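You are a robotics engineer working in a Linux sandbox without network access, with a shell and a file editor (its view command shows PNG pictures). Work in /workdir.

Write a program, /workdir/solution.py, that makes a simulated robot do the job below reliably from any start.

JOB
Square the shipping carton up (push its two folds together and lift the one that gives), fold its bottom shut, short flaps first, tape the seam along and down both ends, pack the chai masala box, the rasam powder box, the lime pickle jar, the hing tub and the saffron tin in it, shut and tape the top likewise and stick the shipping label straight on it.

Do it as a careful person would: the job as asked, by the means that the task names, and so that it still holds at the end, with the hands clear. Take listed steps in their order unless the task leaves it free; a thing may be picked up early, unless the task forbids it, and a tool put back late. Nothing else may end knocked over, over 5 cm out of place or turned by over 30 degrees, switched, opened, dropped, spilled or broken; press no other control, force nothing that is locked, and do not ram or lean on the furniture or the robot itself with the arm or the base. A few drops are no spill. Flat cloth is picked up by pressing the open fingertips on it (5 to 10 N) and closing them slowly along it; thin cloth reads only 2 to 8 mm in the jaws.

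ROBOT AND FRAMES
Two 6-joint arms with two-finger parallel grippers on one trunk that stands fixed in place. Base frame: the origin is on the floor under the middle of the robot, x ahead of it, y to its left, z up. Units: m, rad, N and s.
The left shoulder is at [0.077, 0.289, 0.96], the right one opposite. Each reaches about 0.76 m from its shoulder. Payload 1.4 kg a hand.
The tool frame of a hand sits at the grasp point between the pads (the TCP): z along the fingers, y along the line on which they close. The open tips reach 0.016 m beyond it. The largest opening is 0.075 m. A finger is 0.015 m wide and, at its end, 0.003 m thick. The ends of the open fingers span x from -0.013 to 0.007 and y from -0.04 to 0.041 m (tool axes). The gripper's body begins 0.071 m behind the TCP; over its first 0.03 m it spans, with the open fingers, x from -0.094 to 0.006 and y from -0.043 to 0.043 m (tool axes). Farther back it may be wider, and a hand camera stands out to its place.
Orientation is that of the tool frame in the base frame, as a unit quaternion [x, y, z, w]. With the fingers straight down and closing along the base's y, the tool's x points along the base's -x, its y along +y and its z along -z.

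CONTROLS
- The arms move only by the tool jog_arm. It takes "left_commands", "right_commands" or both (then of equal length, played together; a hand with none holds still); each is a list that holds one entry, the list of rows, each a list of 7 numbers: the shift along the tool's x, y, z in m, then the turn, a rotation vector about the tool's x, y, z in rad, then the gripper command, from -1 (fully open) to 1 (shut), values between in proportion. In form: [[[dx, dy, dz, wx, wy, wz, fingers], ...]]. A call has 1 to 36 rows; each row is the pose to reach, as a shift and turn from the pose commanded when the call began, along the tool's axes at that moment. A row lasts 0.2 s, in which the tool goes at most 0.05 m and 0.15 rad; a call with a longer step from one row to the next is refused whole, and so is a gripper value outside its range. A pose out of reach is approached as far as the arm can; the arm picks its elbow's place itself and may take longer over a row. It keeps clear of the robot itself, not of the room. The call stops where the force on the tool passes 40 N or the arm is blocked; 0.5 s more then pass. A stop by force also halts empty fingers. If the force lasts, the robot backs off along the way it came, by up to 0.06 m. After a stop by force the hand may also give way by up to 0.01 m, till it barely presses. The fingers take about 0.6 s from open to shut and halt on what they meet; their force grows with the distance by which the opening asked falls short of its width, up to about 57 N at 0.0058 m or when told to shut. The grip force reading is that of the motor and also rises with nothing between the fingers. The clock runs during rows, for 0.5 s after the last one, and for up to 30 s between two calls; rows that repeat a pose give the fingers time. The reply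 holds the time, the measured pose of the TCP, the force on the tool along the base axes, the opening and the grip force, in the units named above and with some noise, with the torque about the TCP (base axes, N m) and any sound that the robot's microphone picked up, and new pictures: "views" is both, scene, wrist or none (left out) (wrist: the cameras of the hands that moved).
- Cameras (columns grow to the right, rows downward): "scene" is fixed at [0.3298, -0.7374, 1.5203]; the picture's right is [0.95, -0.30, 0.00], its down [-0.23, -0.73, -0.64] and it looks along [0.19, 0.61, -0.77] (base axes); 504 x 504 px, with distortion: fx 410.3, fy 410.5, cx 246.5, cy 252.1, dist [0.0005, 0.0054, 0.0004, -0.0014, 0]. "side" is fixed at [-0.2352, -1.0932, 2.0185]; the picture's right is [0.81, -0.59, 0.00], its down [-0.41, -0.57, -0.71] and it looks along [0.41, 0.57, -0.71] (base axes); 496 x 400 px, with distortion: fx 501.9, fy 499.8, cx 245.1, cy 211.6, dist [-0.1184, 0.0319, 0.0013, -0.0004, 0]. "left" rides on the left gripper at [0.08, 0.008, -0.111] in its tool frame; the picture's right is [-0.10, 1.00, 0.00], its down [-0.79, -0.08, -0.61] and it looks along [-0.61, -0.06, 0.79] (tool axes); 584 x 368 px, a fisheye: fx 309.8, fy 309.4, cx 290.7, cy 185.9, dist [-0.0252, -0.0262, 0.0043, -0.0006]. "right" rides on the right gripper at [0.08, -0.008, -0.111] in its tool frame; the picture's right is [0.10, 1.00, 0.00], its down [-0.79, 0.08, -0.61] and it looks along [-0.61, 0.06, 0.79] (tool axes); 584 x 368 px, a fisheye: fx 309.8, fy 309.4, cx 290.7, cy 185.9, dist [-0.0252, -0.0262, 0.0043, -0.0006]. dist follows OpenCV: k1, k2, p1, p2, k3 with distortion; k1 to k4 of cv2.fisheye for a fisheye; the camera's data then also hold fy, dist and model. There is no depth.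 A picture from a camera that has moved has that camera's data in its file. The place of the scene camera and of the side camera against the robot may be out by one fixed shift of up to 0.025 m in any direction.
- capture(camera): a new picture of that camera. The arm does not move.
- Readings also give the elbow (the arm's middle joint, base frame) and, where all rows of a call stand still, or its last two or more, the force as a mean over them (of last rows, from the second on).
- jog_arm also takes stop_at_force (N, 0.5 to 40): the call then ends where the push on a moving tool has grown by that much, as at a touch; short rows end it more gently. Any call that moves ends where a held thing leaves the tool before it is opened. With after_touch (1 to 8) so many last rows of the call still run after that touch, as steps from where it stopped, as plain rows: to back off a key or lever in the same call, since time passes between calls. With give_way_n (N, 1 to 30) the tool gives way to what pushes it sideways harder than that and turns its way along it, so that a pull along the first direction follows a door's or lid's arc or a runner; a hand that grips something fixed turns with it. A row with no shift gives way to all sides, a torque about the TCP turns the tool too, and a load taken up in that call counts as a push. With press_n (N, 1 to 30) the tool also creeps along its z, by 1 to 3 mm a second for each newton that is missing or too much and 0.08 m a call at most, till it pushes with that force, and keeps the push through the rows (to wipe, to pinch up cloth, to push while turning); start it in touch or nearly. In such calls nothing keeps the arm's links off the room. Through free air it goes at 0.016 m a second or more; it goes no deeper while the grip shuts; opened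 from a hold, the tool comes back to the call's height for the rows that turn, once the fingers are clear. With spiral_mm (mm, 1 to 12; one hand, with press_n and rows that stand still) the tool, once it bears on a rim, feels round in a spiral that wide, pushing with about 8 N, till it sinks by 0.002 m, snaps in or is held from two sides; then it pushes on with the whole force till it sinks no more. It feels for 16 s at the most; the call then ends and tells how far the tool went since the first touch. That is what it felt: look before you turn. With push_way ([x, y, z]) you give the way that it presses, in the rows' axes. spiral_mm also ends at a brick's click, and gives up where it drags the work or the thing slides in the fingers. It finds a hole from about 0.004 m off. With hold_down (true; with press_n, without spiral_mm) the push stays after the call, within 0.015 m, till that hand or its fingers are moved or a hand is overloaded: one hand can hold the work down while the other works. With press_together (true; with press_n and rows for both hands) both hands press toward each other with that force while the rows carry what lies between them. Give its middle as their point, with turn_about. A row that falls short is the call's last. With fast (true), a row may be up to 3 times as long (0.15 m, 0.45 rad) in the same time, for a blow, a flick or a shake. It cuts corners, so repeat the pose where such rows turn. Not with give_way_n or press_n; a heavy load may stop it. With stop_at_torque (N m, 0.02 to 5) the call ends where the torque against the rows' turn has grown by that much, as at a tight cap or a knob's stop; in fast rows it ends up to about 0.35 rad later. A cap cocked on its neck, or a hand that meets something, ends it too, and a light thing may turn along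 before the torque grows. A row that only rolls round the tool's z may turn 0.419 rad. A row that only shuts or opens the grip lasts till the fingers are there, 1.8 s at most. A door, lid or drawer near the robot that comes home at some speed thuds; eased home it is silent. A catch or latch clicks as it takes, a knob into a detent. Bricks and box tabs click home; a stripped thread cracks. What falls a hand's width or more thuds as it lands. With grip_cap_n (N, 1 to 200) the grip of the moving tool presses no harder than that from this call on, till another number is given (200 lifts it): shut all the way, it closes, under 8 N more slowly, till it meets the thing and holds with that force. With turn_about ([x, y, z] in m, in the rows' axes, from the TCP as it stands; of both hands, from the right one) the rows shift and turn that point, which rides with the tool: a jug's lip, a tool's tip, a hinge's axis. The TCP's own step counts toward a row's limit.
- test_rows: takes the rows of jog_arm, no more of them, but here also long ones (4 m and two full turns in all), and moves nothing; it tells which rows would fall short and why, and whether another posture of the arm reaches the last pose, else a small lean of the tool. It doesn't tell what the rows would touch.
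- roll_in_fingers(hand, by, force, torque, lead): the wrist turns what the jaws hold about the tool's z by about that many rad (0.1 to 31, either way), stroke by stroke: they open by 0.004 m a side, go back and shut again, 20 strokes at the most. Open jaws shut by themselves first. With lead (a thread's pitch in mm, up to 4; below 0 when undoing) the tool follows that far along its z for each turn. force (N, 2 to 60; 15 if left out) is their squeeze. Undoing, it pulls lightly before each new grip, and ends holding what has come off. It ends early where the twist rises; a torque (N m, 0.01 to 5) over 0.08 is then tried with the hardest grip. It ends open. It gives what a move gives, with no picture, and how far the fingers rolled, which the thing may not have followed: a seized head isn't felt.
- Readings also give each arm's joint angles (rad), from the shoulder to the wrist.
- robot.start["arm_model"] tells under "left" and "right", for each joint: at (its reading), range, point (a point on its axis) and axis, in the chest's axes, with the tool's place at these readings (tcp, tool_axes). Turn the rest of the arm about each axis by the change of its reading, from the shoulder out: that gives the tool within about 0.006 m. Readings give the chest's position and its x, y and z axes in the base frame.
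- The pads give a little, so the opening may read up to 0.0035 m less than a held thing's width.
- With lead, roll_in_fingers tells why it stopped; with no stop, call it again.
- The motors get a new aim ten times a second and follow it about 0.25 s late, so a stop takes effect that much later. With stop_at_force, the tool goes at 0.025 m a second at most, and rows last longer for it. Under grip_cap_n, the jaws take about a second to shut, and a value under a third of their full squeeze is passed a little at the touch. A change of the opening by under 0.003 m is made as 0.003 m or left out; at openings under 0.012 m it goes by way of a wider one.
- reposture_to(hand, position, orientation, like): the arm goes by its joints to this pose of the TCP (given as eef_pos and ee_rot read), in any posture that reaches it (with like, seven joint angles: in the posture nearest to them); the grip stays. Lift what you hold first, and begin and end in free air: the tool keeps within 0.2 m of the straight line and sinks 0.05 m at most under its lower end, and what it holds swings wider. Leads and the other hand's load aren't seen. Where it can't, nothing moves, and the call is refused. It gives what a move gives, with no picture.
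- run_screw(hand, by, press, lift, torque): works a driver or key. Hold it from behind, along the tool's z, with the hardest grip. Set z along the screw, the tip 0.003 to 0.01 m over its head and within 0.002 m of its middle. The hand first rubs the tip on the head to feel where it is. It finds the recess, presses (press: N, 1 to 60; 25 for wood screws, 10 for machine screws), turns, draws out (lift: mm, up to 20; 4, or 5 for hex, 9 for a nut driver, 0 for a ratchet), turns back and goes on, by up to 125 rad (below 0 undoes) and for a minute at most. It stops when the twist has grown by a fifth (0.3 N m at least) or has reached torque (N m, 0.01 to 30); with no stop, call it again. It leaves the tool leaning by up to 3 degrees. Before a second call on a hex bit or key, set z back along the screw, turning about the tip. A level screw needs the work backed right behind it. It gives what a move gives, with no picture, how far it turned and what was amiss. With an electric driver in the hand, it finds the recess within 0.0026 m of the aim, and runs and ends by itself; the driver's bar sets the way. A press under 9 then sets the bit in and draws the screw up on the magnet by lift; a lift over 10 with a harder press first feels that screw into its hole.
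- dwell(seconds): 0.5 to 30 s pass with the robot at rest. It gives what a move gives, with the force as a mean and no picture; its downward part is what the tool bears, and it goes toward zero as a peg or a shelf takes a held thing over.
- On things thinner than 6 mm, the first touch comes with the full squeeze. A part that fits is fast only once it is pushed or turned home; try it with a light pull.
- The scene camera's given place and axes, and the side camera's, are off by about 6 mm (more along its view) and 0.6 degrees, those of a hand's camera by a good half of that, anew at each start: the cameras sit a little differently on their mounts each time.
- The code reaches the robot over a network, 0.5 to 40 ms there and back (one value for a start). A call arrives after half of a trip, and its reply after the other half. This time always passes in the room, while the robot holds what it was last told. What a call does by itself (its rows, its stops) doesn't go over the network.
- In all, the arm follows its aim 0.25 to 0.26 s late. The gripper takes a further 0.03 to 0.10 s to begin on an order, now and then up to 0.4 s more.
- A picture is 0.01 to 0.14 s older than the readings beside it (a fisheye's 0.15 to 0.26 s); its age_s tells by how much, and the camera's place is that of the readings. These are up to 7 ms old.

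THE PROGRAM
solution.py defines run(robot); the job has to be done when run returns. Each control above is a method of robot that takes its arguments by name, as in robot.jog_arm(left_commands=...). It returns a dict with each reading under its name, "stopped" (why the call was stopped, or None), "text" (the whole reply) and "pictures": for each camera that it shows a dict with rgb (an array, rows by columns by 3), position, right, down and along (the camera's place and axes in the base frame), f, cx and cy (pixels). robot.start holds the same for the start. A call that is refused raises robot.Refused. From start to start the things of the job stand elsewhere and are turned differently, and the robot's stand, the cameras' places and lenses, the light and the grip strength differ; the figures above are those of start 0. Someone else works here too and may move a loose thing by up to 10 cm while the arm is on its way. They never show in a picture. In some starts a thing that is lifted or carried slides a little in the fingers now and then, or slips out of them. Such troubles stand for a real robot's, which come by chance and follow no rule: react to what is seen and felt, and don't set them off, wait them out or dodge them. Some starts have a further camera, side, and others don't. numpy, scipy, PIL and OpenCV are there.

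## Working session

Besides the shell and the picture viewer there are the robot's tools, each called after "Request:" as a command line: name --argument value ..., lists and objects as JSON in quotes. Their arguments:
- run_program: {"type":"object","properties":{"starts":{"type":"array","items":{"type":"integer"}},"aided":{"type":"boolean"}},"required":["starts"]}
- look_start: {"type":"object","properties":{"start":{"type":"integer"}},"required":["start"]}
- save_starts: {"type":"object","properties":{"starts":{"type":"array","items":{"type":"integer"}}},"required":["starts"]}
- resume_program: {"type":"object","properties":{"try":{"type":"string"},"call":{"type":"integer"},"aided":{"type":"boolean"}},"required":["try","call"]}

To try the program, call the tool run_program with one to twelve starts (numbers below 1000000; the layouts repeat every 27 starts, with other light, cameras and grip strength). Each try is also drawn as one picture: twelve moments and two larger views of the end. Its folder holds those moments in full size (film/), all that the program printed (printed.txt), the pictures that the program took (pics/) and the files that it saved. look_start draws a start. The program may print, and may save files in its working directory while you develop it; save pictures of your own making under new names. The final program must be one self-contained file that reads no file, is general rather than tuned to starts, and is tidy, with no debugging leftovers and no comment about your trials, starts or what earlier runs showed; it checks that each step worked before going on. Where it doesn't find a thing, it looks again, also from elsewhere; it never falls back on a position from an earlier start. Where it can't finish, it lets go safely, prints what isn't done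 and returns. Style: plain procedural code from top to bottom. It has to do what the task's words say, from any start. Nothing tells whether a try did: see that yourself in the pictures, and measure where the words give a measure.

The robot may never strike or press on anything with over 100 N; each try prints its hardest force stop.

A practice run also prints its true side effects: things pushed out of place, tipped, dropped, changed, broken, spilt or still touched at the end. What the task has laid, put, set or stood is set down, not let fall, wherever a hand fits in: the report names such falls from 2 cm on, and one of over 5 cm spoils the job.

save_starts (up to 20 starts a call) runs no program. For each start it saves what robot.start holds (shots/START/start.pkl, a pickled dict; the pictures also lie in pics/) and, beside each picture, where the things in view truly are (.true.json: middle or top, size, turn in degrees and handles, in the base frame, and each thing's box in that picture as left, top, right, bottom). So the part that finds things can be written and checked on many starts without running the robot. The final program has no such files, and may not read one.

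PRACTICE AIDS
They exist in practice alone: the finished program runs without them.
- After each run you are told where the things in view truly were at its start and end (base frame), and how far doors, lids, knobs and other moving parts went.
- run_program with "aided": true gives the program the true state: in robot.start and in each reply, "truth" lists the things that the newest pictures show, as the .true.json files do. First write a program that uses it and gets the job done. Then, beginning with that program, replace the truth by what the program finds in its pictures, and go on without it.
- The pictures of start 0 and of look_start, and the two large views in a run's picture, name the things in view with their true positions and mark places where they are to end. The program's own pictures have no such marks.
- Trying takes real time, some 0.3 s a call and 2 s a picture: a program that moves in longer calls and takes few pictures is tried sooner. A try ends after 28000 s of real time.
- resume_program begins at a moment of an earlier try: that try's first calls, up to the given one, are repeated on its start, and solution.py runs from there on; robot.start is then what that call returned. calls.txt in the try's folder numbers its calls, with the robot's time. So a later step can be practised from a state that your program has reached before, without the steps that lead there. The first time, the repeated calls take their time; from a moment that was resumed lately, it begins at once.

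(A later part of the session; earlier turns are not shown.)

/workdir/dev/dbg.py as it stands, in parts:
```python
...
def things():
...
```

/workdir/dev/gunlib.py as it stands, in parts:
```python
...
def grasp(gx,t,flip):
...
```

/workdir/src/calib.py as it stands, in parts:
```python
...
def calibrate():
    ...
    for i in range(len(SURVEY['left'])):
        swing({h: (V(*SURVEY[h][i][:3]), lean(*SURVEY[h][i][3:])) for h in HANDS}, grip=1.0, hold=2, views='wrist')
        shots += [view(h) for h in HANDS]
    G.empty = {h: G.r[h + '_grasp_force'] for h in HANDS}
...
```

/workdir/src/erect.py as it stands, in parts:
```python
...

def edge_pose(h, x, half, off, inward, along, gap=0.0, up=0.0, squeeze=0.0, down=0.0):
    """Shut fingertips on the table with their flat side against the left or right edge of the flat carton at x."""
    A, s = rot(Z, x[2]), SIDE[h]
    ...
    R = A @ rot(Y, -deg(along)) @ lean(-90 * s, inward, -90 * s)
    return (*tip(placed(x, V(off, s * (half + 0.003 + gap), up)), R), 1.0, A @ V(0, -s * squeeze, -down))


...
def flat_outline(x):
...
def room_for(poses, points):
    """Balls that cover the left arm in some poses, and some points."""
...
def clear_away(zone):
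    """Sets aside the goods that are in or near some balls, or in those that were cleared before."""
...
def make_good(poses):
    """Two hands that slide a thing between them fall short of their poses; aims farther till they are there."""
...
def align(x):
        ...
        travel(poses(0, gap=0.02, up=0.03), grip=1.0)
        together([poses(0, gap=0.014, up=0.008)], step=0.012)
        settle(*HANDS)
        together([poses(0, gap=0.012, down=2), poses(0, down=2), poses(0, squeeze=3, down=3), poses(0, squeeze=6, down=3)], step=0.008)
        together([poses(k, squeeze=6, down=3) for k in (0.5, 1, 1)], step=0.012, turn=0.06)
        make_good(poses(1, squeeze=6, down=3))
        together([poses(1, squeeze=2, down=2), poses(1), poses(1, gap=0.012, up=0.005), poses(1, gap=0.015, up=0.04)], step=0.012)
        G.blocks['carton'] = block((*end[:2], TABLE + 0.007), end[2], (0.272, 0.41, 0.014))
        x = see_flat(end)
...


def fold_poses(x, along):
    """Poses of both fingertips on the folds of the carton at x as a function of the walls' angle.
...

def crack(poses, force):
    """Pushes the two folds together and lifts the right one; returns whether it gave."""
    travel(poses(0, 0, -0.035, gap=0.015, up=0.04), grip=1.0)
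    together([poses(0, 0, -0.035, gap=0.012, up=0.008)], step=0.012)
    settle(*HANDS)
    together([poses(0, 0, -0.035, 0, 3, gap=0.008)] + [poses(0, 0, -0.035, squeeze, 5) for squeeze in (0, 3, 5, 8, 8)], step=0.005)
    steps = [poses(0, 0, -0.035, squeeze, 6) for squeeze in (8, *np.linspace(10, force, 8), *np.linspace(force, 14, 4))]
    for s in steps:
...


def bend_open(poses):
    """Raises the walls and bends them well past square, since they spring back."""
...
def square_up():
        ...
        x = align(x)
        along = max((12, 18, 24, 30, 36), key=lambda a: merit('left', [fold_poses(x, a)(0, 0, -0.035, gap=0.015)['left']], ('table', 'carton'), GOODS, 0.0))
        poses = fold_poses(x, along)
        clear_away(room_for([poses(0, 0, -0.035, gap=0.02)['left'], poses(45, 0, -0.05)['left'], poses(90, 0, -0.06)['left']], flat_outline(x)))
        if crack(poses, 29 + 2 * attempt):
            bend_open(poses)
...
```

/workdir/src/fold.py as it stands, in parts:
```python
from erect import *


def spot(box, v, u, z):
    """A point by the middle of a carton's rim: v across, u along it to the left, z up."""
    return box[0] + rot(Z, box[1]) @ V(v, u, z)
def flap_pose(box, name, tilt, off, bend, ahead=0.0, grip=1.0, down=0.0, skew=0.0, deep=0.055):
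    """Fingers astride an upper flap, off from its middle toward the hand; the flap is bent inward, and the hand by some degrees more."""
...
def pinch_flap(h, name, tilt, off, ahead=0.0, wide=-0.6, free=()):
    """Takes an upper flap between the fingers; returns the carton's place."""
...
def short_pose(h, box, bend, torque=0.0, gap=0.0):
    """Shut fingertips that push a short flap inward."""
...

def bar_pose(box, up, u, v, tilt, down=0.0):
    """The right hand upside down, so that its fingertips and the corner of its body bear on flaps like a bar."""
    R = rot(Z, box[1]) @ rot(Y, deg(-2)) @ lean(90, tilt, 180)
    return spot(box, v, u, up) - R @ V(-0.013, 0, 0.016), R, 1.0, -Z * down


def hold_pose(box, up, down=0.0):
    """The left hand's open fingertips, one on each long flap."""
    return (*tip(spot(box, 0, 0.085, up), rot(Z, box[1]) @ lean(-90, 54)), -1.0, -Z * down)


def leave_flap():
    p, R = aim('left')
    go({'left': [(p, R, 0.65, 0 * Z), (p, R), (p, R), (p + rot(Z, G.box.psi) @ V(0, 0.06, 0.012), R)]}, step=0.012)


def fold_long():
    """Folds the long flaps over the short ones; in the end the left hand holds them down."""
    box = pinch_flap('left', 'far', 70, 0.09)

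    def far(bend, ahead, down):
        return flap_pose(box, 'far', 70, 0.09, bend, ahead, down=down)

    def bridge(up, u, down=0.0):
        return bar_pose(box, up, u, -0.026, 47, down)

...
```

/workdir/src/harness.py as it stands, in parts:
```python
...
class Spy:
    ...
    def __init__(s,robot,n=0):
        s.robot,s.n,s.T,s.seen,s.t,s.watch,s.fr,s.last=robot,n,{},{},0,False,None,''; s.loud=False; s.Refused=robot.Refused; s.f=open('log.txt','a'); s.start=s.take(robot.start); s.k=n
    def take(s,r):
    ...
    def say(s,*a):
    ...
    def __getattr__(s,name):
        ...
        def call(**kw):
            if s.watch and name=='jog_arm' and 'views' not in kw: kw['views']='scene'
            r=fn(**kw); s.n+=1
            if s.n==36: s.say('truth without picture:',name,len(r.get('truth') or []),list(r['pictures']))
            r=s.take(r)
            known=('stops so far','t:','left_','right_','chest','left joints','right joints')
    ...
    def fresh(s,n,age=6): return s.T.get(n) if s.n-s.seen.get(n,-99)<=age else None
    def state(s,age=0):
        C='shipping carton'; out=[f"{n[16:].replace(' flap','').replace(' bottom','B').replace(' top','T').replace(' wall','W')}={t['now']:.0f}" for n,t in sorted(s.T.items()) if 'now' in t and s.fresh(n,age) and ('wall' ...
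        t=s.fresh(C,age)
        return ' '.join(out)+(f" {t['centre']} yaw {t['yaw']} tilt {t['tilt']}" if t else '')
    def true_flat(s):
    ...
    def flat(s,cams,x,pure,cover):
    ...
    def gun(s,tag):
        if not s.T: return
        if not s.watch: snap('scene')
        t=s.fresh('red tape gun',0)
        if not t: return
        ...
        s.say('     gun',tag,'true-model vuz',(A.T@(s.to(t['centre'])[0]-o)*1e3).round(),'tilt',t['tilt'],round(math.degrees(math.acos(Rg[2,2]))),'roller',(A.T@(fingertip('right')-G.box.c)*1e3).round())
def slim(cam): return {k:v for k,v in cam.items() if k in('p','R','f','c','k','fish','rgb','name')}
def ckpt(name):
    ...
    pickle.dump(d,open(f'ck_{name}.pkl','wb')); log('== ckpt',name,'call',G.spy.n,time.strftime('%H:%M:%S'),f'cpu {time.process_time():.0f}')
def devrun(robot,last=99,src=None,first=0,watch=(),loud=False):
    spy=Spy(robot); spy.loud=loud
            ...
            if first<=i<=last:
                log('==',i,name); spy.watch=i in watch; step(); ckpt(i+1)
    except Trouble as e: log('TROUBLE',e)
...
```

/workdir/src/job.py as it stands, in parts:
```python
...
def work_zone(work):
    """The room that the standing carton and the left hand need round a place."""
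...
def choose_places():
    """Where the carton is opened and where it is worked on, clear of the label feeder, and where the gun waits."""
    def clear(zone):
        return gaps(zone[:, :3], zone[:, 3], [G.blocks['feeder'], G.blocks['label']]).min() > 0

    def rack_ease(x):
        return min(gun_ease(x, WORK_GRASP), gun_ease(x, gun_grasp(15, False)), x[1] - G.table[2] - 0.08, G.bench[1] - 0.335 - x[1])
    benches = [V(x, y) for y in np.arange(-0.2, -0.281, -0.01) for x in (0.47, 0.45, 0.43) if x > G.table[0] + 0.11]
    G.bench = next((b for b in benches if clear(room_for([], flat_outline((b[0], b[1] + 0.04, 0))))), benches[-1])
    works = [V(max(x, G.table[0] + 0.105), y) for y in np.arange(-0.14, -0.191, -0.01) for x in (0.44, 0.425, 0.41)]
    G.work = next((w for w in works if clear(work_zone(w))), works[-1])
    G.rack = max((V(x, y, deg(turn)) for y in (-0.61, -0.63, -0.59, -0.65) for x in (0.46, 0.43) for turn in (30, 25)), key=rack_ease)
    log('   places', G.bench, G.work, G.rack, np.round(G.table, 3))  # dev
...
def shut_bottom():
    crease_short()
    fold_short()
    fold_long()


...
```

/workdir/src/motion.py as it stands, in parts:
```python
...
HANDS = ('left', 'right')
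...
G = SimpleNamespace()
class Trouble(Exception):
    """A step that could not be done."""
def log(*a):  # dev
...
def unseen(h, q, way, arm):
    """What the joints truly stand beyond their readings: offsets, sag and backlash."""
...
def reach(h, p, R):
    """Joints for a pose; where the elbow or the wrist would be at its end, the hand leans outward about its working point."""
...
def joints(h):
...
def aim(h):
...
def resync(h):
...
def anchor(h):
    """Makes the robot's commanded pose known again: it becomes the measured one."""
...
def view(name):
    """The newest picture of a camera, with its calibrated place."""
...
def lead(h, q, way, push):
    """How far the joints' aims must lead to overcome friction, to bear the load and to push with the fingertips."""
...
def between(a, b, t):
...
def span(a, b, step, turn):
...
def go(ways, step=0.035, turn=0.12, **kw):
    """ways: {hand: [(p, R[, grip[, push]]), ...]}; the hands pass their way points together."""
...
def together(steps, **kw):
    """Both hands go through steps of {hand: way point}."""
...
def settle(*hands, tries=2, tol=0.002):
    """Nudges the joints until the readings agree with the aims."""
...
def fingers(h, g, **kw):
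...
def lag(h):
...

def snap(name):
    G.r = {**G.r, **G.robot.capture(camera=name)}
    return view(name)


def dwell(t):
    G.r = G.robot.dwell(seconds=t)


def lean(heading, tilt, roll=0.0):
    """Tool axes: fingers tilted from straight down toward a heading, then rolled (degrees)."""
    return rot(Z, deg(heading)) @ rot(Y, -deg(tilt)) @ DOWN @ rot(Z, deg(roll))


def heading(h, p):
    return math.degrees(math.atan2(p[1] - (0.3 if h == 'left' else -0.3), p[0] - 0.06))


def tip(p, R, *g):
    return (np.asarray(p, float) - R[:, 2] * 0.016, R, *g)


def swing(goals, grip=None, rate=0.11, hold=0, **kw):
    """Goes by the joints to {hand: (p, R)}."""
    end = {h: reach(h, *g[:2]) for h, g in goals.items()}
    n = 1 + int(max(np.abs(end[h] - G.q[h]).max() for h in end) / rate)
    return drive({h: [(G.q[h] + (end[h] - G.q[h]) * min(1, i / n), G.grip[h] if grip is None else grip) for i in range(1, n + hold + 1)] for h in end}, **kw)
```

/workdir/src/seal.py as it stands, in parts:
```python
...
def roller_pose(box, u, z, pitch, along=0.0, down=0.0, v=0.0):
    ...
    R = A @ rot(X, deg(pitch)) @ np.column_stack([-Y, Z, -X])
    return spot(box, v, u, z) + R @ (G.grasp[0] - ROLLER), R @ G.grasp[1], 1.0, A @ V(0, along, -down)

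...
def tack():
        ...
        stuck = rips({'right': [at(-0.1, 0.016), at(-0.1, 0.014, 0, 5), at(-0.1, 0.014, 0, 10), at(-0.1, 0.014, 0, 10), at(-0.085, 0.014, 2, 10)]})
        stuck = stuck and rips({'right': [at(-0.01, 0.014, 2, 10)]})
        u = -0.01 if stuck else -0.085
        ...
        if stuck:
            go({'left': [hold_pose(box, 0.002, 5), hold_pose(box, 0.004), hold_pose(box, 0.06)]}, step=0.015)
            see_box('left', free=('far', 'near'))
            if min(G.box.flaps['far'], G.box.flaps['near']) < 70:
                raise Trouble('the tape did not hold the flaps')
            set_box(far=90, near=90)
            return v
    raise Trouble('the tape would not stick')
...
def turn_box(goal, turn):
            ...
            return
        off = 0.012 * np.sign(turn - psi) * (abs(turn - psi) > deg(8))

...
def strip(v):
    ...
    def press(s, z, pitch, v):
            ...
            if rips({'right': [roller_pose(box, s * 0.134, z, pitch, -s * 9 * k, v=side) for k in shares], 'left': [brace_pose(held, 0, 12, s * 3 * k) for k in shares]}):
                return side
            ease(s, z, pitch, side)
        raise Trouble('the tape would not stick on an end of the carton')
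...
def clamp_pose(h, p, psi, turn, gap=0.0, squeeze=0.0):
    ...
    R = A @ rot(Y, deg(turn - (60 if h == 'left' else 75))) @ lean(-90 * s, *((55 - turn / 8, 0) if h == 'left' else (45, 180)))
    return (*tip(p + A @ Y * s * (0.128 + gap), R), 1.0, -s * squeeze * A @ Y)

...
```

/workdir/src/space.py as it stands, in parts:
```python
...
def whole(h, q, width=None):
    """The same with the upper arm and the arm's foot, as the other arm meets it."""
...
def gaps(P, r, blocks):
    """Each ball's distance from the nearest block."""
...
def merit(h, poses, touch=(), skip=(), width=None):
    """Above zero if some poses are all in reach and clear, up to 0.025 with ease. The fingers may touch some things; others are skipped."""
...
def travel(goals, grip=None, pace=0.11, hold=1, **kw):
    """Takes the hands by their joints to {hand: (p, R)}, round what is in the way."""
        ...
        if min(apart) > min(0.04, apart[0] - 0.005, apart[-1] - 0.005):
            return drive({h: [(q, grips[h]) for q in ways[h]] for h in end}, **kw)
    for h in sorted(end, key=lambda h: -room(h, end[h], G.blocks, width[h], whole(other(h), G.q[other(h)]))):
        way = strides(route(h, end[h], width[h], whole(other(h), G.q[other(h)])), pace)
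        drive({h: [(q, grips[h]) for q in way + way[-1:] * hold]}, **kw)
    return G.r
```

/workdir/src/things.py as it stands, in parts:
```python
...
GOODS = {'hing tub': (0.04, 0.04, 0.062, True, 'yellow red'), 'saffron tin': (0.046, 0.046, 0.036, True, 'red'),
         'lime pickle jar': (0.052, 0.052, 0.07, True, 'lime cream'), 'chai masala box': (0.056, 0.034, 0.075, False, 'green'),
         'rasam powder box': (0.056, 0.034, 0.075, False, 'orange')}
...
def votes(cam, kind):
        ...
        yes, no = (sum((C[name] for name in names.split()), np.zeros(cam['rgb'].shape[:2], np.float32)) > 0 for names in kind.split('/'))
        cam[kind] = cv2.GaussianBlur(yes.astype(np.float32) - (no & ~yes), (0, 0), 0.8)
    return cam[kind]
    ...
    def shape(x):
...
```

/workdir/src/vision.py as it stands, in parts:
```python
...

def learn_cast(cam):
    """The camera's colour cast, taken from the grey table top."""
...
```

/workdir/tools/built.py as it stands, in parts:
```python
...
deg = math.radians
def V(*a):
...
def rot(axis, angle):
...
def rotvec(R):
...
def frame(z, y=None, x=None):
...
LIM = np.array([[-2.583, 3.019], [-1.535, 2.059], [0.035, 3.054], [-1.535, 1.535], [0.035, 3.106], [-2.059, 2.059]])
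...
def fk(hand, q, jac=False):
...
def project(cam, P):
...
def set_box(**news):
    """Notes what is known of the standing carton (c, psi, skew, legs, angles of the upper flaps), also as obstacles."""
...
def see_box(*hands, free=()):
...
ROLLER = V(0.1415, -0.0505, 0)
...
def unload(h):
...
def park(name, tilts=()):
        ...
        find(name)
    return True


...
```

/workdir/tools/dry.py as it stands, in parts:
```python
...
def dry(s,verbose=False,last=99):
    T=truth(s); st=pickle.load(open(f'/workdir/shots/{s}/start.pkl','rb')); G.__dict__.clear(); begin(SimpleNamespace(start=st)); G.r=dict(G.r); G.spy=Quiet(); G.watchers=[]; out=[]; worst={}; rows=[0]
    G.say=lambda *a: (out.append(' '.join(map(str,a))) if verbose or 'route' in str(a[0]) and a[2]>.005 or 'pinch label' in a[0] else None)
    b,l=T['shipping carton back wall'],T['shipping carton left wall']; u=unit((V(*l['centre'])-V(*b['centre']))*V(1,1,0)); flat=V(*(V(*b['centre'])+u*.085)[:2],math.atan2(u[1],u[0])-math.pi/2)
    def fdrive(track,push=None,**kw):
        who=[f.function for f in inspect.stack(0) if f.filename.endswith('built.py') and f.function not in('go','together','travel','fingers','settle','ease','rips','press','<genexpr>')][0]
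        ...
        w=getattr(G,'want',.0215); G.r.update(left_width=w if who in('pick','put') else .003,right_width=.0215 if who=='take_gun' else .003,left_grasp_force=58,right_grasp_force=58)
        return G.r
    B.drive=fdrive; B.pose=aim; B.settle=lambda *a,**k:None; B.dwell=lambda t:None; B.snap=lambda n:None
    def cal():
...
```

```bash
cd /workdir; for s in 23; do sed -n '/ short \[/,$p' runs/081_start$s/log.txt | cut -c1-170 | sed 's/ tilt 90//; s/  */ /g; s/leftB=90 //; s/rightB=90 //; s/backB=90 //; s/frontB=90 //'; done
```

```text
[145 253s] short [ 2. 2. -6.] [ 5. -4. 9.]
[146 255s] ~ backB=-8 leftB=55 leftW=88 rightB=49 [0.365, -0.143, 0.876] yaw -89.0
[147 262s] ~ leftB=55 leftW=88 rightB=49 [0.365, -0.143, 0.876] yaw -89.0
[151 262s] box [ 0.445 -0.145] 1 left=49 right=47 1.00/0.97 err [-3. 1.] 0 | backB=-8 leftB=55 leftW=88 rightB=49
[152 266s] ~ backB=-8 backT=2 leftB=55 leftW=88 rightB=49 [0.365, -0.143, 0.876] yaw -89.0
[153 269s] ~ backB=-6 leftB=55 leftW=88 rightB=49 [0.362, -0.143, 0.877] yaw -89.0
[153 269s] pinch far 0.0027 57.6 [ 0. 2. -12.]
[154 269s] ~ backB=-3 leftB=55 leftW=88 rightB=49 [0.356, -0.14, 0.876] yaw -89.0
[154 269s] !! route right 0.005 [np.float64(0.117), np.float64(0.023)]
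[155 278s] ~ backB=-2 leftB=55 leftW=88 rightB=49 [0.356, -0.14, 0.876] yaw -89.0
[156 282s] ~ leftB=83 leftW=92 rightB=85 [0.361, -0.162, 0.876] yaw -88.0
[156 282s] bridge [-2. 7. 7.]
[157 285s] ~ backB=44 frontT=3 leftB=89 leftW=92 rightB=91 [0.357, -0.161, 0.877] yaw -88.0
[157 285s] far 40 [ 2. -3. -16.]
[158 287s] ~ backB=44 leftB=89 leftW=92 rightB=85 [0.353, -0.159, 0.876] yaw -88.0
[159 289s] ~ backB=62 leftB=89 leftW=92 rightB=87 [0.345, -0.148, 0.877] yaw -90.0
[160 290s] ~ backB=63 leftB=89 leftW=92 rightB=87 [0.345, -0.148, 0.877] yaw -90.0
[162 292s] ~ backB=65 leftB=89 leftW=92 rightB=87 [0.346, -0.147, 0.876] yaw -90.0
[163 295s] ~ backB=78 leftW=92 rightB=89 [0.349, -0.145, 0.877] yaw -90.0
[164 296s] ~ leftW=92 [0.35, -0.145, 0.876] yaw -90.0
[164 296s] far shut [-9. 0. 6.]
[165 301s] ~ backT=2 leftW=92 [0.351, -0.145, 0.876] yaw -90.0
[168 301s] box [ 0.427 -0.14 ] -1 0.88/0.96 err [-6. 4.] -1 | backT=2 leftW=92 rightB=90
[169 305s] ~ leftW=92 [0.351, -0.145, 0.876] yaw -90.0
[170 309s] ~ frontB=-2 leftW=92 [0.351, -0.145, 0.876] yaw -90.0
[170 309s] pinch near 0.0026 57.9 [ 2. -0. -6.]
[171 312s] ~ frontB=53 leftW=92 [0.353, -0.145, 0.876] yaw -90.0
[171 312s] near 50 [ 4. 3. -8.]
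[172 315s] ~ backB=53 frontB=54 leftB=89 leftW=92 rightB=89 [0.351, -0.145, 0.876] yaw -90.0
[173 316s] ~ backB=53 frontB=62 leftB=89 leftW=92 rightB=89 [0.351, -0.146, 0.876] yaw -90.0
[174 317s] ~ backB=53 frontB=63 leftB=89 leftW=92 rightB=89 [0.351, -0.146, 0.876] yaw -90.0
[175 319s] ~ backB=52 frontB=66 leftB=89 leftW=92 rightB=89 [0.349, -0.146, 0.876] yaw -90.0
[176 321s] ~ backB=57 frontB=70 leftB=89 leftW=92 rightB=89 [0.359, -0.147, 0.876] yaw -90.0
[177 323s] >> stopped in row 3 (right hand): the force on the tool passed its limit at 40 N (the readings are from [0.6, -0.7, -0.3] [-1.6, -1.6, 4.8]
[177 323s] ~ backB=71 frontB=87 leftW=92 [0.386, -0.149, 0.876] yaw -89.0
[177 323s] both shut [-1. 1. -0.]
[178 325s] ~ backB=71 frontB=87 frontT=-2 leftB=89 leftW=92 [0.386, -0.149, 0.876] yaw -89.0
[181 325s] box [ 0.464 -0.141] 0 0.83/0.95 err [-4. 5.] -1 | backB=71 frontB=87 frontT=-2 leftB=89 leftW=92 rightB=90
[182 329s] ~ backB=70 frontB=86 leftB=89 leftW=92 [0.386, -0.149, 0.876] yaw -89.0
[183 331s] ~ backB=83 leftW=92 [0.383, -0.149, 0.876] yaw -89.0
[184 334s] ~ backB=87 frontT=-2 leftW=92 [0.387, -0.149, 0.876] yaw -89.0
[184 334s] held [-3. -7. -0.]
[185 339s] ~ backB=88 frontT=-2 leftW=92 [0.386, -0.149, 0.876] yaw -89.0
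[188 339s] box [ 0.46 -0.146] 5 far=95 near=82 1.00/0.97 err [-7. -0.] 4 | backB=88 frontT=-2 leftW=92 rightB=90
[188 339s] == ckpt 4 call 188 12:33:25 cpu 17
[188 339s] == 4 taping the bottom
[189 348s] ~ backB=88 leftW=92 [0.386, -0.149, 0.876] yaw -89.0
[190 349s] ~ backB=88 leftW=92 [0.385, -0.149, 0.876] yaw -89.0
[195 351s] gun at hover [-0.005 -0.001 0.012] 0.9939 0.8428
[195 351s] err gun [1. 2.] 1 tilt 0
[199 356s] gripped gun 0.0218 58.2
[204 368s] gun tack true-model vuz [-10. 1. -11.] tilt 87 90 roller [ -1. -101. 50.]
[205 371s] >> heard: rip
[205 371s] ~ leftW=92 [0.386, -0.149, 0.876] yaw -89.0
[206 374s] >> heard: rip
[207 377s] >> heard: snap
[208 379s] ~ leftW=92 [0.385, -0.149, 0.876] yaw -89.0
[212 382s] box [ 0.464 -0.145] 1 far=96 near=89 0.97/0.96 err [-4. 2.] 0 | leftW=92 rightB=90
[214 388s] ~ leftW=92 [0.384, -0.141, 0.876] yaw -92.0
[215 392s] ~ leftW=92 [0.379, -0.208, 0.877] yaw -45.0
[215 392s] short of [-1. -5. 1.] [ 9. 4. -1.]
[216 393s] ~ leftW=92 [0.382, -0.21, 0.877] yaw -44.0
[216 393s] short of [-2. -2. 1.] [ 2. 1. -1.]
[217 395s] ~ leftW=92 [0.382, -0.211, 0.876] yaw -44.0
[221 399s] box [ 0.436 -0.15 ] 46 0.77/0.97 err [ 0. -2.] 0 | leftW=92 rightB=90
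[223 406s] ~ leftW=92 [0.373, -0.209, 0.876] yaw -47.0
[224 407s] ~ leftW=92 [0.375, -0.215, 0.876] yaw -46.0
[224 407s] short of [-3. -4. 2.] [ 8. 7. -2.]
[225 408s] ~ leftW=92 [0.376, -0.216, 0.877] yaw -45.0
[225 408s] short of [-1. -1. 1.] [ 1. -1. -1.]
[226 410s] ~ leftW=92 [0.376, -0.217, 0.876] yaw -44.0
[230 414s] box [ 0.429 -0.156] 46 0.77/0.97 err [-1. -1.] 0 | leftW=92 rightB=90
[232 421s] ~ leftW=92 [0.368, -0.215, 0.876] yaw -47.0
[233 422s] ~ leftW=92 [0.375, -0.215, 0.876] yaw -47.0
[233 422s] short of [-3. -2. 1.] [ 7. 8. -1.]
[234 424s] ~ leftW=92 [0.377, -0.214, 0.876] yaw -46.0
[234 424s] short of [-2. -2. 1.] [ 3. 1. -1.]
[239 430s] box [ 0.431 -0.156] 45 0.78/0.97 err [-2. -3.] 1 | leftW=92 rightB=90
[240 434s] ~ backT=3 leftW=92 [0.376, -0.216, 0.876] yaw -46.0
[241 435s] ~ backT=3 leftW=92 [0.376, -0.216, 0.876] yaw -45.0
[242 436s] ~ backT=3 leftW=92 [0.375, -0.216, 0.876] yaw -45.0
[245 438s] box [ 0.405 -0.184] 50 0.56/0.94 err [-26. -30.] 4 | backT=3 leftW=92 rightB=90
[248 443s] gun strip true-model vuz [-10. 1. -12.] tilt 88 91 roller [ 3. -160. -39.]
[250 446s] ~ backT=3 leftW=92 [0.368, -0.21, 0.876] yaw -48.0
[255 453s] ~ backT=2 leftW=92 [0.368, -0.21, 0.876] yaw -48.0
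[257 457s] ~ backT=2 leftW=92 [0.367, -0.21, 0.876] yaw -48.0
[263 467s] TROUBLE the tape would not stick on an end of the carton
```

```bash
cd /workdir
python3 - <<'E'
import sys; sys.path.insert(0,'tools')
from sub import *
# --- resume after a touch spike
cut('motion.py','drive','''
def drive(track, again=2, **kw):
    """Plays tracks of (joints, grip[, push]), with the aims led by the joints' friction and the sag under load.

    A hard touch stops the robot although the force does not last; the rest of the track is then played again."""
    track = {h: [(*e, G.push[h])[:3] for e in entries] for h, entries in track.items()}
    steps, index, prev = [], [], dict(G.cmd)
    way, q0 = dict(G.way), dict(G.q)
    for i in range(len(next(iter(track.values())))):
        now = {}
        for h in track:
            q, g, F = track[h][i]
            way[h] = np.clip(way[h] + (q - q0[h]) / 0.004, -1, 1)
            G.bias[h] = G.bias[h] * np.exp(-np.abs(q - q0[h]) / 0.12 - np.abs(q - q0[h]).max() / 0.5)
            q0[h] = q
            qc = q - unseen(h, q, way[h], G.arm[h]) + G.bias[h] + lead(h, q, way[h], F)
            qc = np.clip(qc, LIM[:, 0] + V(0.01, 0.01, 0.26, 0.01, 0.03, 0.01), LIM[:, 1] - V(0.01, 0.01, 0.01, 0.01, 0.03, 0.01))
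            now[h] = (fk(h, qc), g, q, way[h], F)
        n = max(span(prev[h], now[h][0], 0.048, 0.145) for h in track)
        steps += [{h: (between(prev[h], now[h][0], k / n), *now[h][1:]) for h in track} for k in range(1, n + 1)]
        index += [i] * n
        prev = {h: now[h][0] for h in track}
    for i in range(0, len(steps), 36):
        part, args = steps[i:i + 36], {}
        for h in track:
            p0, R0 = G.cmd[h]
            args[h + '_commands'] = [[[*map(float, R0.T @ (s[h][0][0] - p0)), *map(float, rotvec(R0.T @ s[h][0][1])), float(s[h][1])] for s in part]]
        G.r = G.robot.jog_arm(**args, **kw)
        G.heard += G.r['text']
        ended = re.search(r'(?:stopped in|out of reach[^:]*:) row (\\d+)', G.r['text'])
        row = min(len(part), int(ended[1])) - 1 if ended else len(part) - 1
        for h in track:
            G.cmd[h], G.grip[h], G.q[h], G.way[h], G.push[h] = part[row][h]
        if G.r['stopped']:
            why, holding = G.r['text'], {h: [(G.q[h], G.grip[h], G.push[h])] * 2 for h in HANDS if h not in track and G.push[h].any()}
            for h in HANDS:
                resync(h)
            if holding:
                drive(holding, 0)
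            return again > 0 and 'passed its limit' in why and drive({h: track[h][index[i + row]:] + track[h][-1:] for h in track}, again - 1, **kw)
        if ended:
            for h in re.findall(r'(left|right) hand out of reach', G.r['text']):
                anchor(h)
            return False
    return True
''')
cut('motion.py','bear','')
cut('motion.py','move','')
cut('motion.py','shift','')
cut('motion.py','snap','')
sub('space.py',"            return drive({h: [(q, grips[h]) for q in ways[h]] for h in end}, **kw)\n","            return drive({h: [(q, grips[h]) for q in ways[h]] for h in end}, 0, **kw)\n")
sub('space.py',"""        drive({h: [(q, grips[h]) for q in way + way[-1:] * hold]}, **kw)
    return G.r""","""        if not drive({h: [(q, grips[h]) for q in way + way[-1:] * hold]}, 0, **kw):
            return False
    return True""")
sub('vision.py','''def learn_cast(cam):''','''def snap(name):
    """A new picture, with the balls of the white arm links and of what the right hand holds, which hide things."""
    G.r = {**G.r, **G.robot.capture(camera=name)}
    arms = {h: np.column_stack(whole(h, joints(h))) for h in HANDS}
    return dict(view(name), arms=np.vstack([arms['left'][-9:], arms['right'][-9:], arms['right'][-12 - len(G.held['right']):-12]]))


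def unhidden(cam):
    """One where a picture is not covered by the arms, else zero."""
    mask = np.ones(cam['rgb'].shape[:2], np.float32)
    for ball in cam.get('arms', ()):
        ray = ball[:3] - cam['p']
        if ray @ cam['R'][:, 2] > ball[3] + 0.03:
            rim = drum(0, 0, ball[3] * 1.1, 0, 0) @ frame(ray, cam['R'][:, 1]).T
            cv2.fillConvexPoly(mask, cv2.convexHull(np.clip(project(cam, ball[:3] + rim), -3e3, 3e3).astype(np.int32)), 0)
    return mask


def cuboid(x0, x1, y0, y1, z0, z1):
    return np.array([(x, y, z) for x in (x0, x1) for y in (y0, y1) for z in (z0, z1)])


def drum(x, y, r, z0, z1):
    return np.array([(x + r * math.cos(a), y + r * math.sin(a), z) for a in np.arange(16) * math.pi / 8 for z in (z0, z1)])


def learn_cast(cam):''')
cut('things.py','cuboid',''); cut('things.py','drum','')
sub('things.py',"cam[kind] = cv2.GaussianBlur(yes.astype(np.float32) - (no & ~yes), (0, 0), 0.8)","cam[kind] = cv2.GaussianBlur((yes.astype(np.float32) - (no & ~yes)) * unhidden(cam), (0, 0), 0.8)")
sub('calib.py',"grip=1.0, hold=2, views='wrist')\n        shots += [view(h) for h in HANDS]","grip=1.0, hold=2, views='wrist')\n        shots += [view(h) for h in HANDS]")
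sub('harness.py',"'fish','rgb','name')","'fish','rgb','name','arms')")
sub('harness.py',"            if s.watch and name=='jog_arm' and 'views' not in kw: kw['views']='scene'\n","            if s.pics and name=='jog_arm' and 'views' not in kw: kw['views']='scene'\n")
sub('harness.py',"            if s.n==36: s.say('truth without picture:',name,len(r.get('truth') or []),list(r['pictures']))\n","")
sub('harness.py',"s.loud=False;","s.loud=s.pics=False;")
sub('harness.py',"watch=(),loud=False):","watch=(),pics=(),loud=False):")
sub('harness.py',"spy.watch=i in watch;","spy.watch=i in watch; spy.pics=i in pics;")
sub('harness.py',"        if not s.watch: snap('scene')\n","        if not s.fresh('red tape gun',0): snap('scene')\n")
sub('harness.py',"""f" {t['centre']} yaw {t['yaw']} tilt {t['tilt']}" if t else '')""","""f" {t['centre']} yaw {t['yaw']:.0f}"+(f" tilt {t['tilt']}" if t['tilt']!=90 else '') if t else '')""")
sub('harness.py',"""or 'flap' in n and abs(t['now'])>1.5)]""","""and abs(t['now']-90)>2.5 or 'flap' in n and abs(t['now'])>2.5 and abs(t['now']-90)>.6)]""")
# --- drag
sub('erect.py','''        together([poses(0, gap=0.014, up=0.008)], step=0.012)
        settle(*HANDS)
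        together([poses(0, gap=0.012, down=2), poses(0, down=2), poses(0, squeeze=3, down=3), poses(0, squeeze=6, down=3)], step=0.008)
        together([poses(k, squeeze=6, down=3) for k in (0.5, 1, 1)], step=0.012, turn=0.06)
        make_good(poses(1, squeeze=6, down=3))
        together([poses(1, squeeze=2, down=2), poses(1), poses(1, gap=0.012, up=0.005), poses(1, gap=0.015, up=0.04)], step=0.012)
''','''        up = 0.003 - 0.001 * attempt
        together([poses(0, gap=0.014, up=0.012)], step=0.012)
        together([poses(0, gap=0.012, up=up)], step=0.003)
        settle(*HANDS)
        together([poses(0, up=up, squeeze=squeeze) for squeeze in (0, 2, 4)], step=0.006)
        together([poses(k, up=up, squeeze=4) for k in (0.5, 1, 1)], step=0.012, turn=0.06)
        make_good(poses(1, up=up, squeeze=4))
        together([poses(1, up=up), poses(1, gap=0.012, up=0.005), poses(1, gap=0.015, up=0.04)], step=0.012)
''')
sub('erect.py',"gap=0.0, up=0.0, squeeze=0.0, down=0.0):\n    \"\"\"Shut","gap=0.0, up=0.0, squeeze=0.0):\n    \"\"\"Shut")
sub('erect.py',"A @ V(0, -s * squeeze, -down))","-s * squeeze * A @ Y)")
sub('erect.py','''    together([poses(0, 0, -0.035, gap=0.012, up=0.008)], step=0.012)
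    settle(*HANDS)
    together([poses(0, 0, -0.035, 0, 3, gap=0.008)] +''','''    together([poses(0, 0, -0.035, gap=0.012, up=0.008)], step=0.012)
    settle(*HANDS)
    together([poses(0, 0, -0.035, gap=0.01)], step=0.002)
    together([poses(0, 0, -0.035, 0, 3, gap=0.008)] +''')
sub('erect.py','''def crack(poses, force):''','''def opening(x):
    """The poses for opening the carton at x that suit the left arm best, and the room that they need."""
    def some(poses):
        return [poses(*e, gap=0.015)['left'] for e in ((0, 0, -0.035), (45, 0, -0.05), (60, 0, -0.06), (75, 0, -0.07), (90, 0, -0.06), (100, 20, -0.05))]
    poses = max((fold_poses(x, along) for along in (12, 18, 24, 30, 36)), key=lambda poses: merit('left', some(poses)[:2], ('table', 'carton'), GOODS, 0.0))
    return poses, room_for(some(poses), flat_outline(x))


def crack(poses, force):''')
sub('erect.py','''        along = max((12, 18, 24, 30, 36), key=lambda a: merit('left', [fold_poses(x, a)(0, 0, -0.035, gap=0.015)['left']], ('table', 'carton'), GOODS, 0.0))
        poses = fold_poses(x, along)
        clear_away(room_for([poses(0, 0, -0.035, gap=0.02)['left'], poses(45, 0, -0.05)['left'], poses(90, 0, -0.06)['left']], flat_outline(x)))
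''','''        poses, zone = opening(x)
        clear_away(zone)
''')
sub('job.py','''    def clear(zone):
        return gaps(zone[:, :3], zone[:, 3], [G.blocks['feeder'], G.blocks['label']]).min() > 0
''','''    def clear(zone, enough):
        return min(enough, gaps(zone[:, :3], zone[:, 3], [G.blocks['feeder'], G.blocks['label']]).min())
''')
sub('job.py','''    benches = [V(x, y) for y in np.arange(-0.2, -0.281, -0.01) for x in (0.47, 0.45, 0.43) if x > G.table[0] + 0.11]
    G.bench = next((b for b in benches if clear(room_for([], flat_outline((b[0], b[1] + 0.04, 0))))), benches[-1])
    works = [V(max(x, G.table[0] + 0.105), y) for y in np.arange(-0.14, -0.191, -0.01) for x in (0.44, 0.425, 0.41)]
    G.work = next((w for w in works if clear(work_zone(w))), works[-1])
''','''    benches = [V(max(x, G.table[0] + 0.115), y) for y in np.arange(-0.2, -0.281, -0.02) for x in (0.47, 0.445, 0.42)]
    G.bench = max(benches, key=lambda place: clear(opening(V(*place, 0))[1], 0.025))
    works = [V(max(x, G.table[0] + 0.105), y) for y in np.arange(-0.14, -0.181, -0.01) for x in (0.44, 0.425, 0.41)]
    G.work = max(works, key=lambda place: clear(work_zone(place), 0.005))
    log('   clear', clear(opening(V(*G.bench, 0))[1], 1), clear(work_zone(G.work), 1))  # dev
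''')
# --- folding
cut('fold.py','fold_short','''
def bar_pose(box, up, u, v, tilt, down=0.0):
    """The right hand upside down, so that the edge of its body bears on flaps like a bar; at a tilt of 47 the fingertips are as low."""
    R = rot(Z, box[1]) @ rot(Y, deg(-2)) @ lean(90, tilt, 180)
    return spot(box, v, u, up) - R @ BAR, R, 1.0, -Z * down


def fold_short():
    """Folds both short flaps at once; in the end the right hand lies across them."""
    box, first = (G.box.c, G.box.psi), min(G.box.flaps[h] for h in HANDS)

    def at(*a, **kw):
        return {h: short_pose(h, box, *a, **kw) for h in HANDS}
    torque = 0.25 if first < 15 else 0.15
    travel(at(first, gap=0.04), grip=1.0)
    together([at(first), at(first + 7, torque * 0.6), at(first + 17, torque), at(first + 30, torque), *(at(bend, 0.17) for bend in (60, 75, 90, 102) if bend > first + 30)], step=0.012)
    log('   short', *((lag(h) * 1000).round() for h in HANDS))  # dev
    go({'right': [bar_pose(box, 0.022, -0.175, 0, 40, 2), bar_pose(box, 0.022, -0.13, -0.026, 40, 2), bar_pose(box, 0.012, -0.066, -0.026, 44, 3)]}, step=0.012)
    G.point['right'] = (BAR + G.point['right']) / 2
    go({'right': [bar_pose(box, -0.005, -0.064, -0.026, 47, 4)] * 2}, step=0.008)
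    go({'left': [at(80, 0.05)['left'], at(60, gap=0.02)['left']]}, step=0.015)
    log('   bridge', (lag('right') * 1000).round())  # dev
    set_box(left=90, right=90)
    see_box('left')
''')
s=open('src/fold.py').read()
i=s.index('def bar_pose(box, up, u, v, tilt, down=0.0):\n    """The right hand upside down, so that its fingertips'); j=s.index('def hold_pose')
s=s[:i]+s[j:]; s=s.replace("from erect import *\n","from erect import *\n\n# The edge of the hand's body that is farthest from the fingers' axis, in the tool's frame.\nBAR = V(-0.094, 0, -0.071)\n",1)
open('src/fold.py','w').write(s)
cut('fold.py','hold_pose','''
def hold_pose(box, up, down=0.0, v=0.0):
    """The left hand's open fingertips, one on each long flap."""
    return (*tip(spot(box, v, 0.085, up), rot(Z, box[1]) @ lean(-90, 54)), -1.0, -Z * down)
''')
cut('fold.py','fold_long','''
def fold_far():
    """Bends the far flap over the short ones, which it then keeps down, and lets the right hand press it flat."""
    box = pinch_flap('left', 'far', 70, 0.09)

    def far(bend, ahead, down):
        return flap_pose(box, 'far', 70, 0.09, bend, ahead, down=down)

    def bar(up, v, down=0.0):
        return bar_pose(box, up, -0.09, v, 56, down)
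    go({'left': [far(0, 0, 4), far(5, 6, 6), far(20, 8, 6), far(40, 5, 5)]}, step=0.01, turn=0.08)
    log('   far 40', (lag('left') * 1000).round())  # dev
    go({'right': [bar_pose(box, 0.03, -0.064, -0.026, 47), bar_pose(box, 0.085, -0.08, -0.026, 50)]}, step=0.012)
    G.point['right'] = BAR
    go({'left': [far(55, 2, 4), far(64, 0, 4)], 'right': [bar(0.08, 0), bar(0.068, 0.031)]}, step=0.01, turn=0.08)
    settle('right')
    go({'right': [bar(0.04, 0.031, 1), bar(0.032, 0.031, 3)]}, step=0.012)
    leave_flap()
    go({'right': [bar(0.012, 0.033, 4), bar(0.003, 0.036, 5), bar(0.003, 0.052, 5)]}, step=0.01)
    log('   far shut', (lag('right') * 1000).round())  # dev
    set_box(far=90)
    box = see_box('left')
    go({'right': [bar(0.003, 0.056, down) for down in (5, 5, 9, 13)]}, step=0.008)


def fold_near():
    """Creases the near flap and sweeps it flat; in the end the left hand holds both long flaps down."""
    box = pinch_flap('left', 'near', 78, 0.09)

    def near(bend, ahead, down):
        return flap_pose(box, 'near', 78, 0.09, bend, ahead, down=down)

    def sweeping(bend, down):
        return hold_pose(box, 0.003 + 0.055 * math.cos(deg(bend)), down, 0.055 * math.sin(deg(bend)) - 0.05)
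    go({'left': [near(5, 6, 3), near(20, 8, 4), near(50, 5, 4), near(64, 0, 4), near(40, 0, 0)]}, step=0.01, turn=0.08)
    leave_flap()
    set_box(near=35)
    travel({'left': hold_pose(box, 0.11, 0, -0.042)}, grip=-1.0)
    go({'left': [sweeping(*e) for e in ((10, 0), (30, 0), (45, 1), (60, 2), (75, 3), (90, 4), (90, 8), (90, 12))]}, step=0.01)
    log('   held', (lag('left') * 1000).round())  # dev
    p, R = aim('right')
    go({'right': [(p, R, 1.0, -Z * 5), (p + Z * 0.01, R, 1.0, 0 * Z), (p + Z * 0.08, R)]}, step=0.012)
    unload('right')
    set_box(near=90)
    see_box('right')
    if lag('left')[2] > 0.008:
        raise Trouble('the long flaps are not down')
''')
sub('job.py',"    fold_long()\n","    fold_far()\n    fold_near()\n",2)
sub('seal.py',"off = 0.012 * np.sign(turn - psi)","off = -0.008 * np.sign(turn - psi)")
sub('seal.py',"return spot(box, v, u, z) + R @ (G.grasp[0] - ROLLER)","return spot(box, v + 0.008, u, z) + R @ (G.grasp[0] - ROLLER)")
sub('seal.py',"""        stuck = stuck and rips""","""        G.spy.gun('tack pressed')  # dev
        stuck = stuck and rips""")
sub('seal.py',"""            if min(G.box.flaps['far'], G.box.flaps['near']) < 70:
                raise Trouble('the tape did not hold the flaps')
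            set_box(far=90, near=90)
""","""            if min(G.box.flaps['far'], G.box.flaps['near']) < 70:
                raise Trouble('the tape did not hold the flaps')
            set_box(far=90, near=90)
""")
sub('seal.py',"""                return side
""","""                G.spy.gun('wall')  # dev
                return side
""")
sub('/workdir/tools/dry.py',"def fdrive(track,push=None,**kw):","def fdrive(track,again=0,**kw):")
sub('/workdir/tools/dry.py',"        return G.r\n","        return True\n")
sub('/workdir/tools/dry.py',"or 'pinch label' in a[0] else","or 'clear' in a[0] else")
E
grep -n "move(\|shift(\|bear(\|views=" src/*.py; python3 tools/build.py; (EE=7 LAST=5 timeout 550 python3 tools/dry.py 0 1 3 7 9 10 11 > v/d1.txt 2>&1 &  EE=7 LAST=5 timeout 550 python3 tools/dry.py 16 17 20 23 24 25 > v/d2.txt 2>&1; wait); cat v/d1.txt v/d2.txt | cut -c1-330
```

```text
src/calib.py:41:        swing({h: (V(*SURVEY[h][i][:3]), lean(*SURVEY[h][i][3:])) for h in HANDS}, grip=1.0, hold=2, views='wrist')
src/pack.py:54:        left.remove(done)
0 [ 0.47 -0.22] [ 0.443 -0.14 ] 352s |  | eased 
         clear 0.03280167361086851 0.07434152815195867
1 [ 0.47 -0.26] [ 0.44 -0.14] 366s |  | eased 
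         clear 0.027197446327257815 0.02018439906202224
3 [ 0.42 -0.22] [ 0.44 -0.14] 365s |  | eased 
         clear 0.030482067619056752 0.031122547185221495
7 [ 0.42 -0.2 ] [ 0.44 -0.14] 364s |  | eased 
         clear 0.03147248086522576 0.053762295664382995
9 [ 0.445 -0.2  ] [ 0.44 -0.14] 361s |  | eased 
         clear 0.027988881736875665 0.046782461625148875
10 [ 0.42 -0.28] [ 0.41 -0.15] 354s |  | eased 
         clear 0.028098771371879282 0.01410693558167236
11 [ 0.445 -0.28 ] [ 0.44 -0.14] 366s |  | eased 
         clear 0.032768809253329284 0.009247693054594545
16 [ 0.42 -0.22] [ 0.44 -0.14] 350s |  | eased 
         clear 0.02733229721635713 0.024551393851941473
17 [ 0.445 -0.2  ] [ 0.44 -0.14] 378s |  | eased 
         clear 0.03397251778029264 0.0745357964522731
20 [ 0.47 -0.2 ] [ 0.44 -0.14] 364s |  | eased 
         clear 0.028527539284994668 0.03216792503064708
23 [ 0.42 -0.24] [ 0.44 -0.14] 365s |  | eased 
         clear 0.03158900943645527 0.04611947933274954
24 [ 0.42 -0.2 ] [ 0.44 -0.14] 350s |  | eased 
         clear 0.02706413183434613 0.010318866549184888
25 [ 0.47 -0.2 ] [ 0.44 -0.14] 364s |  | eased 
         clear 0.03395614755056263 0.08942791631193049
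```

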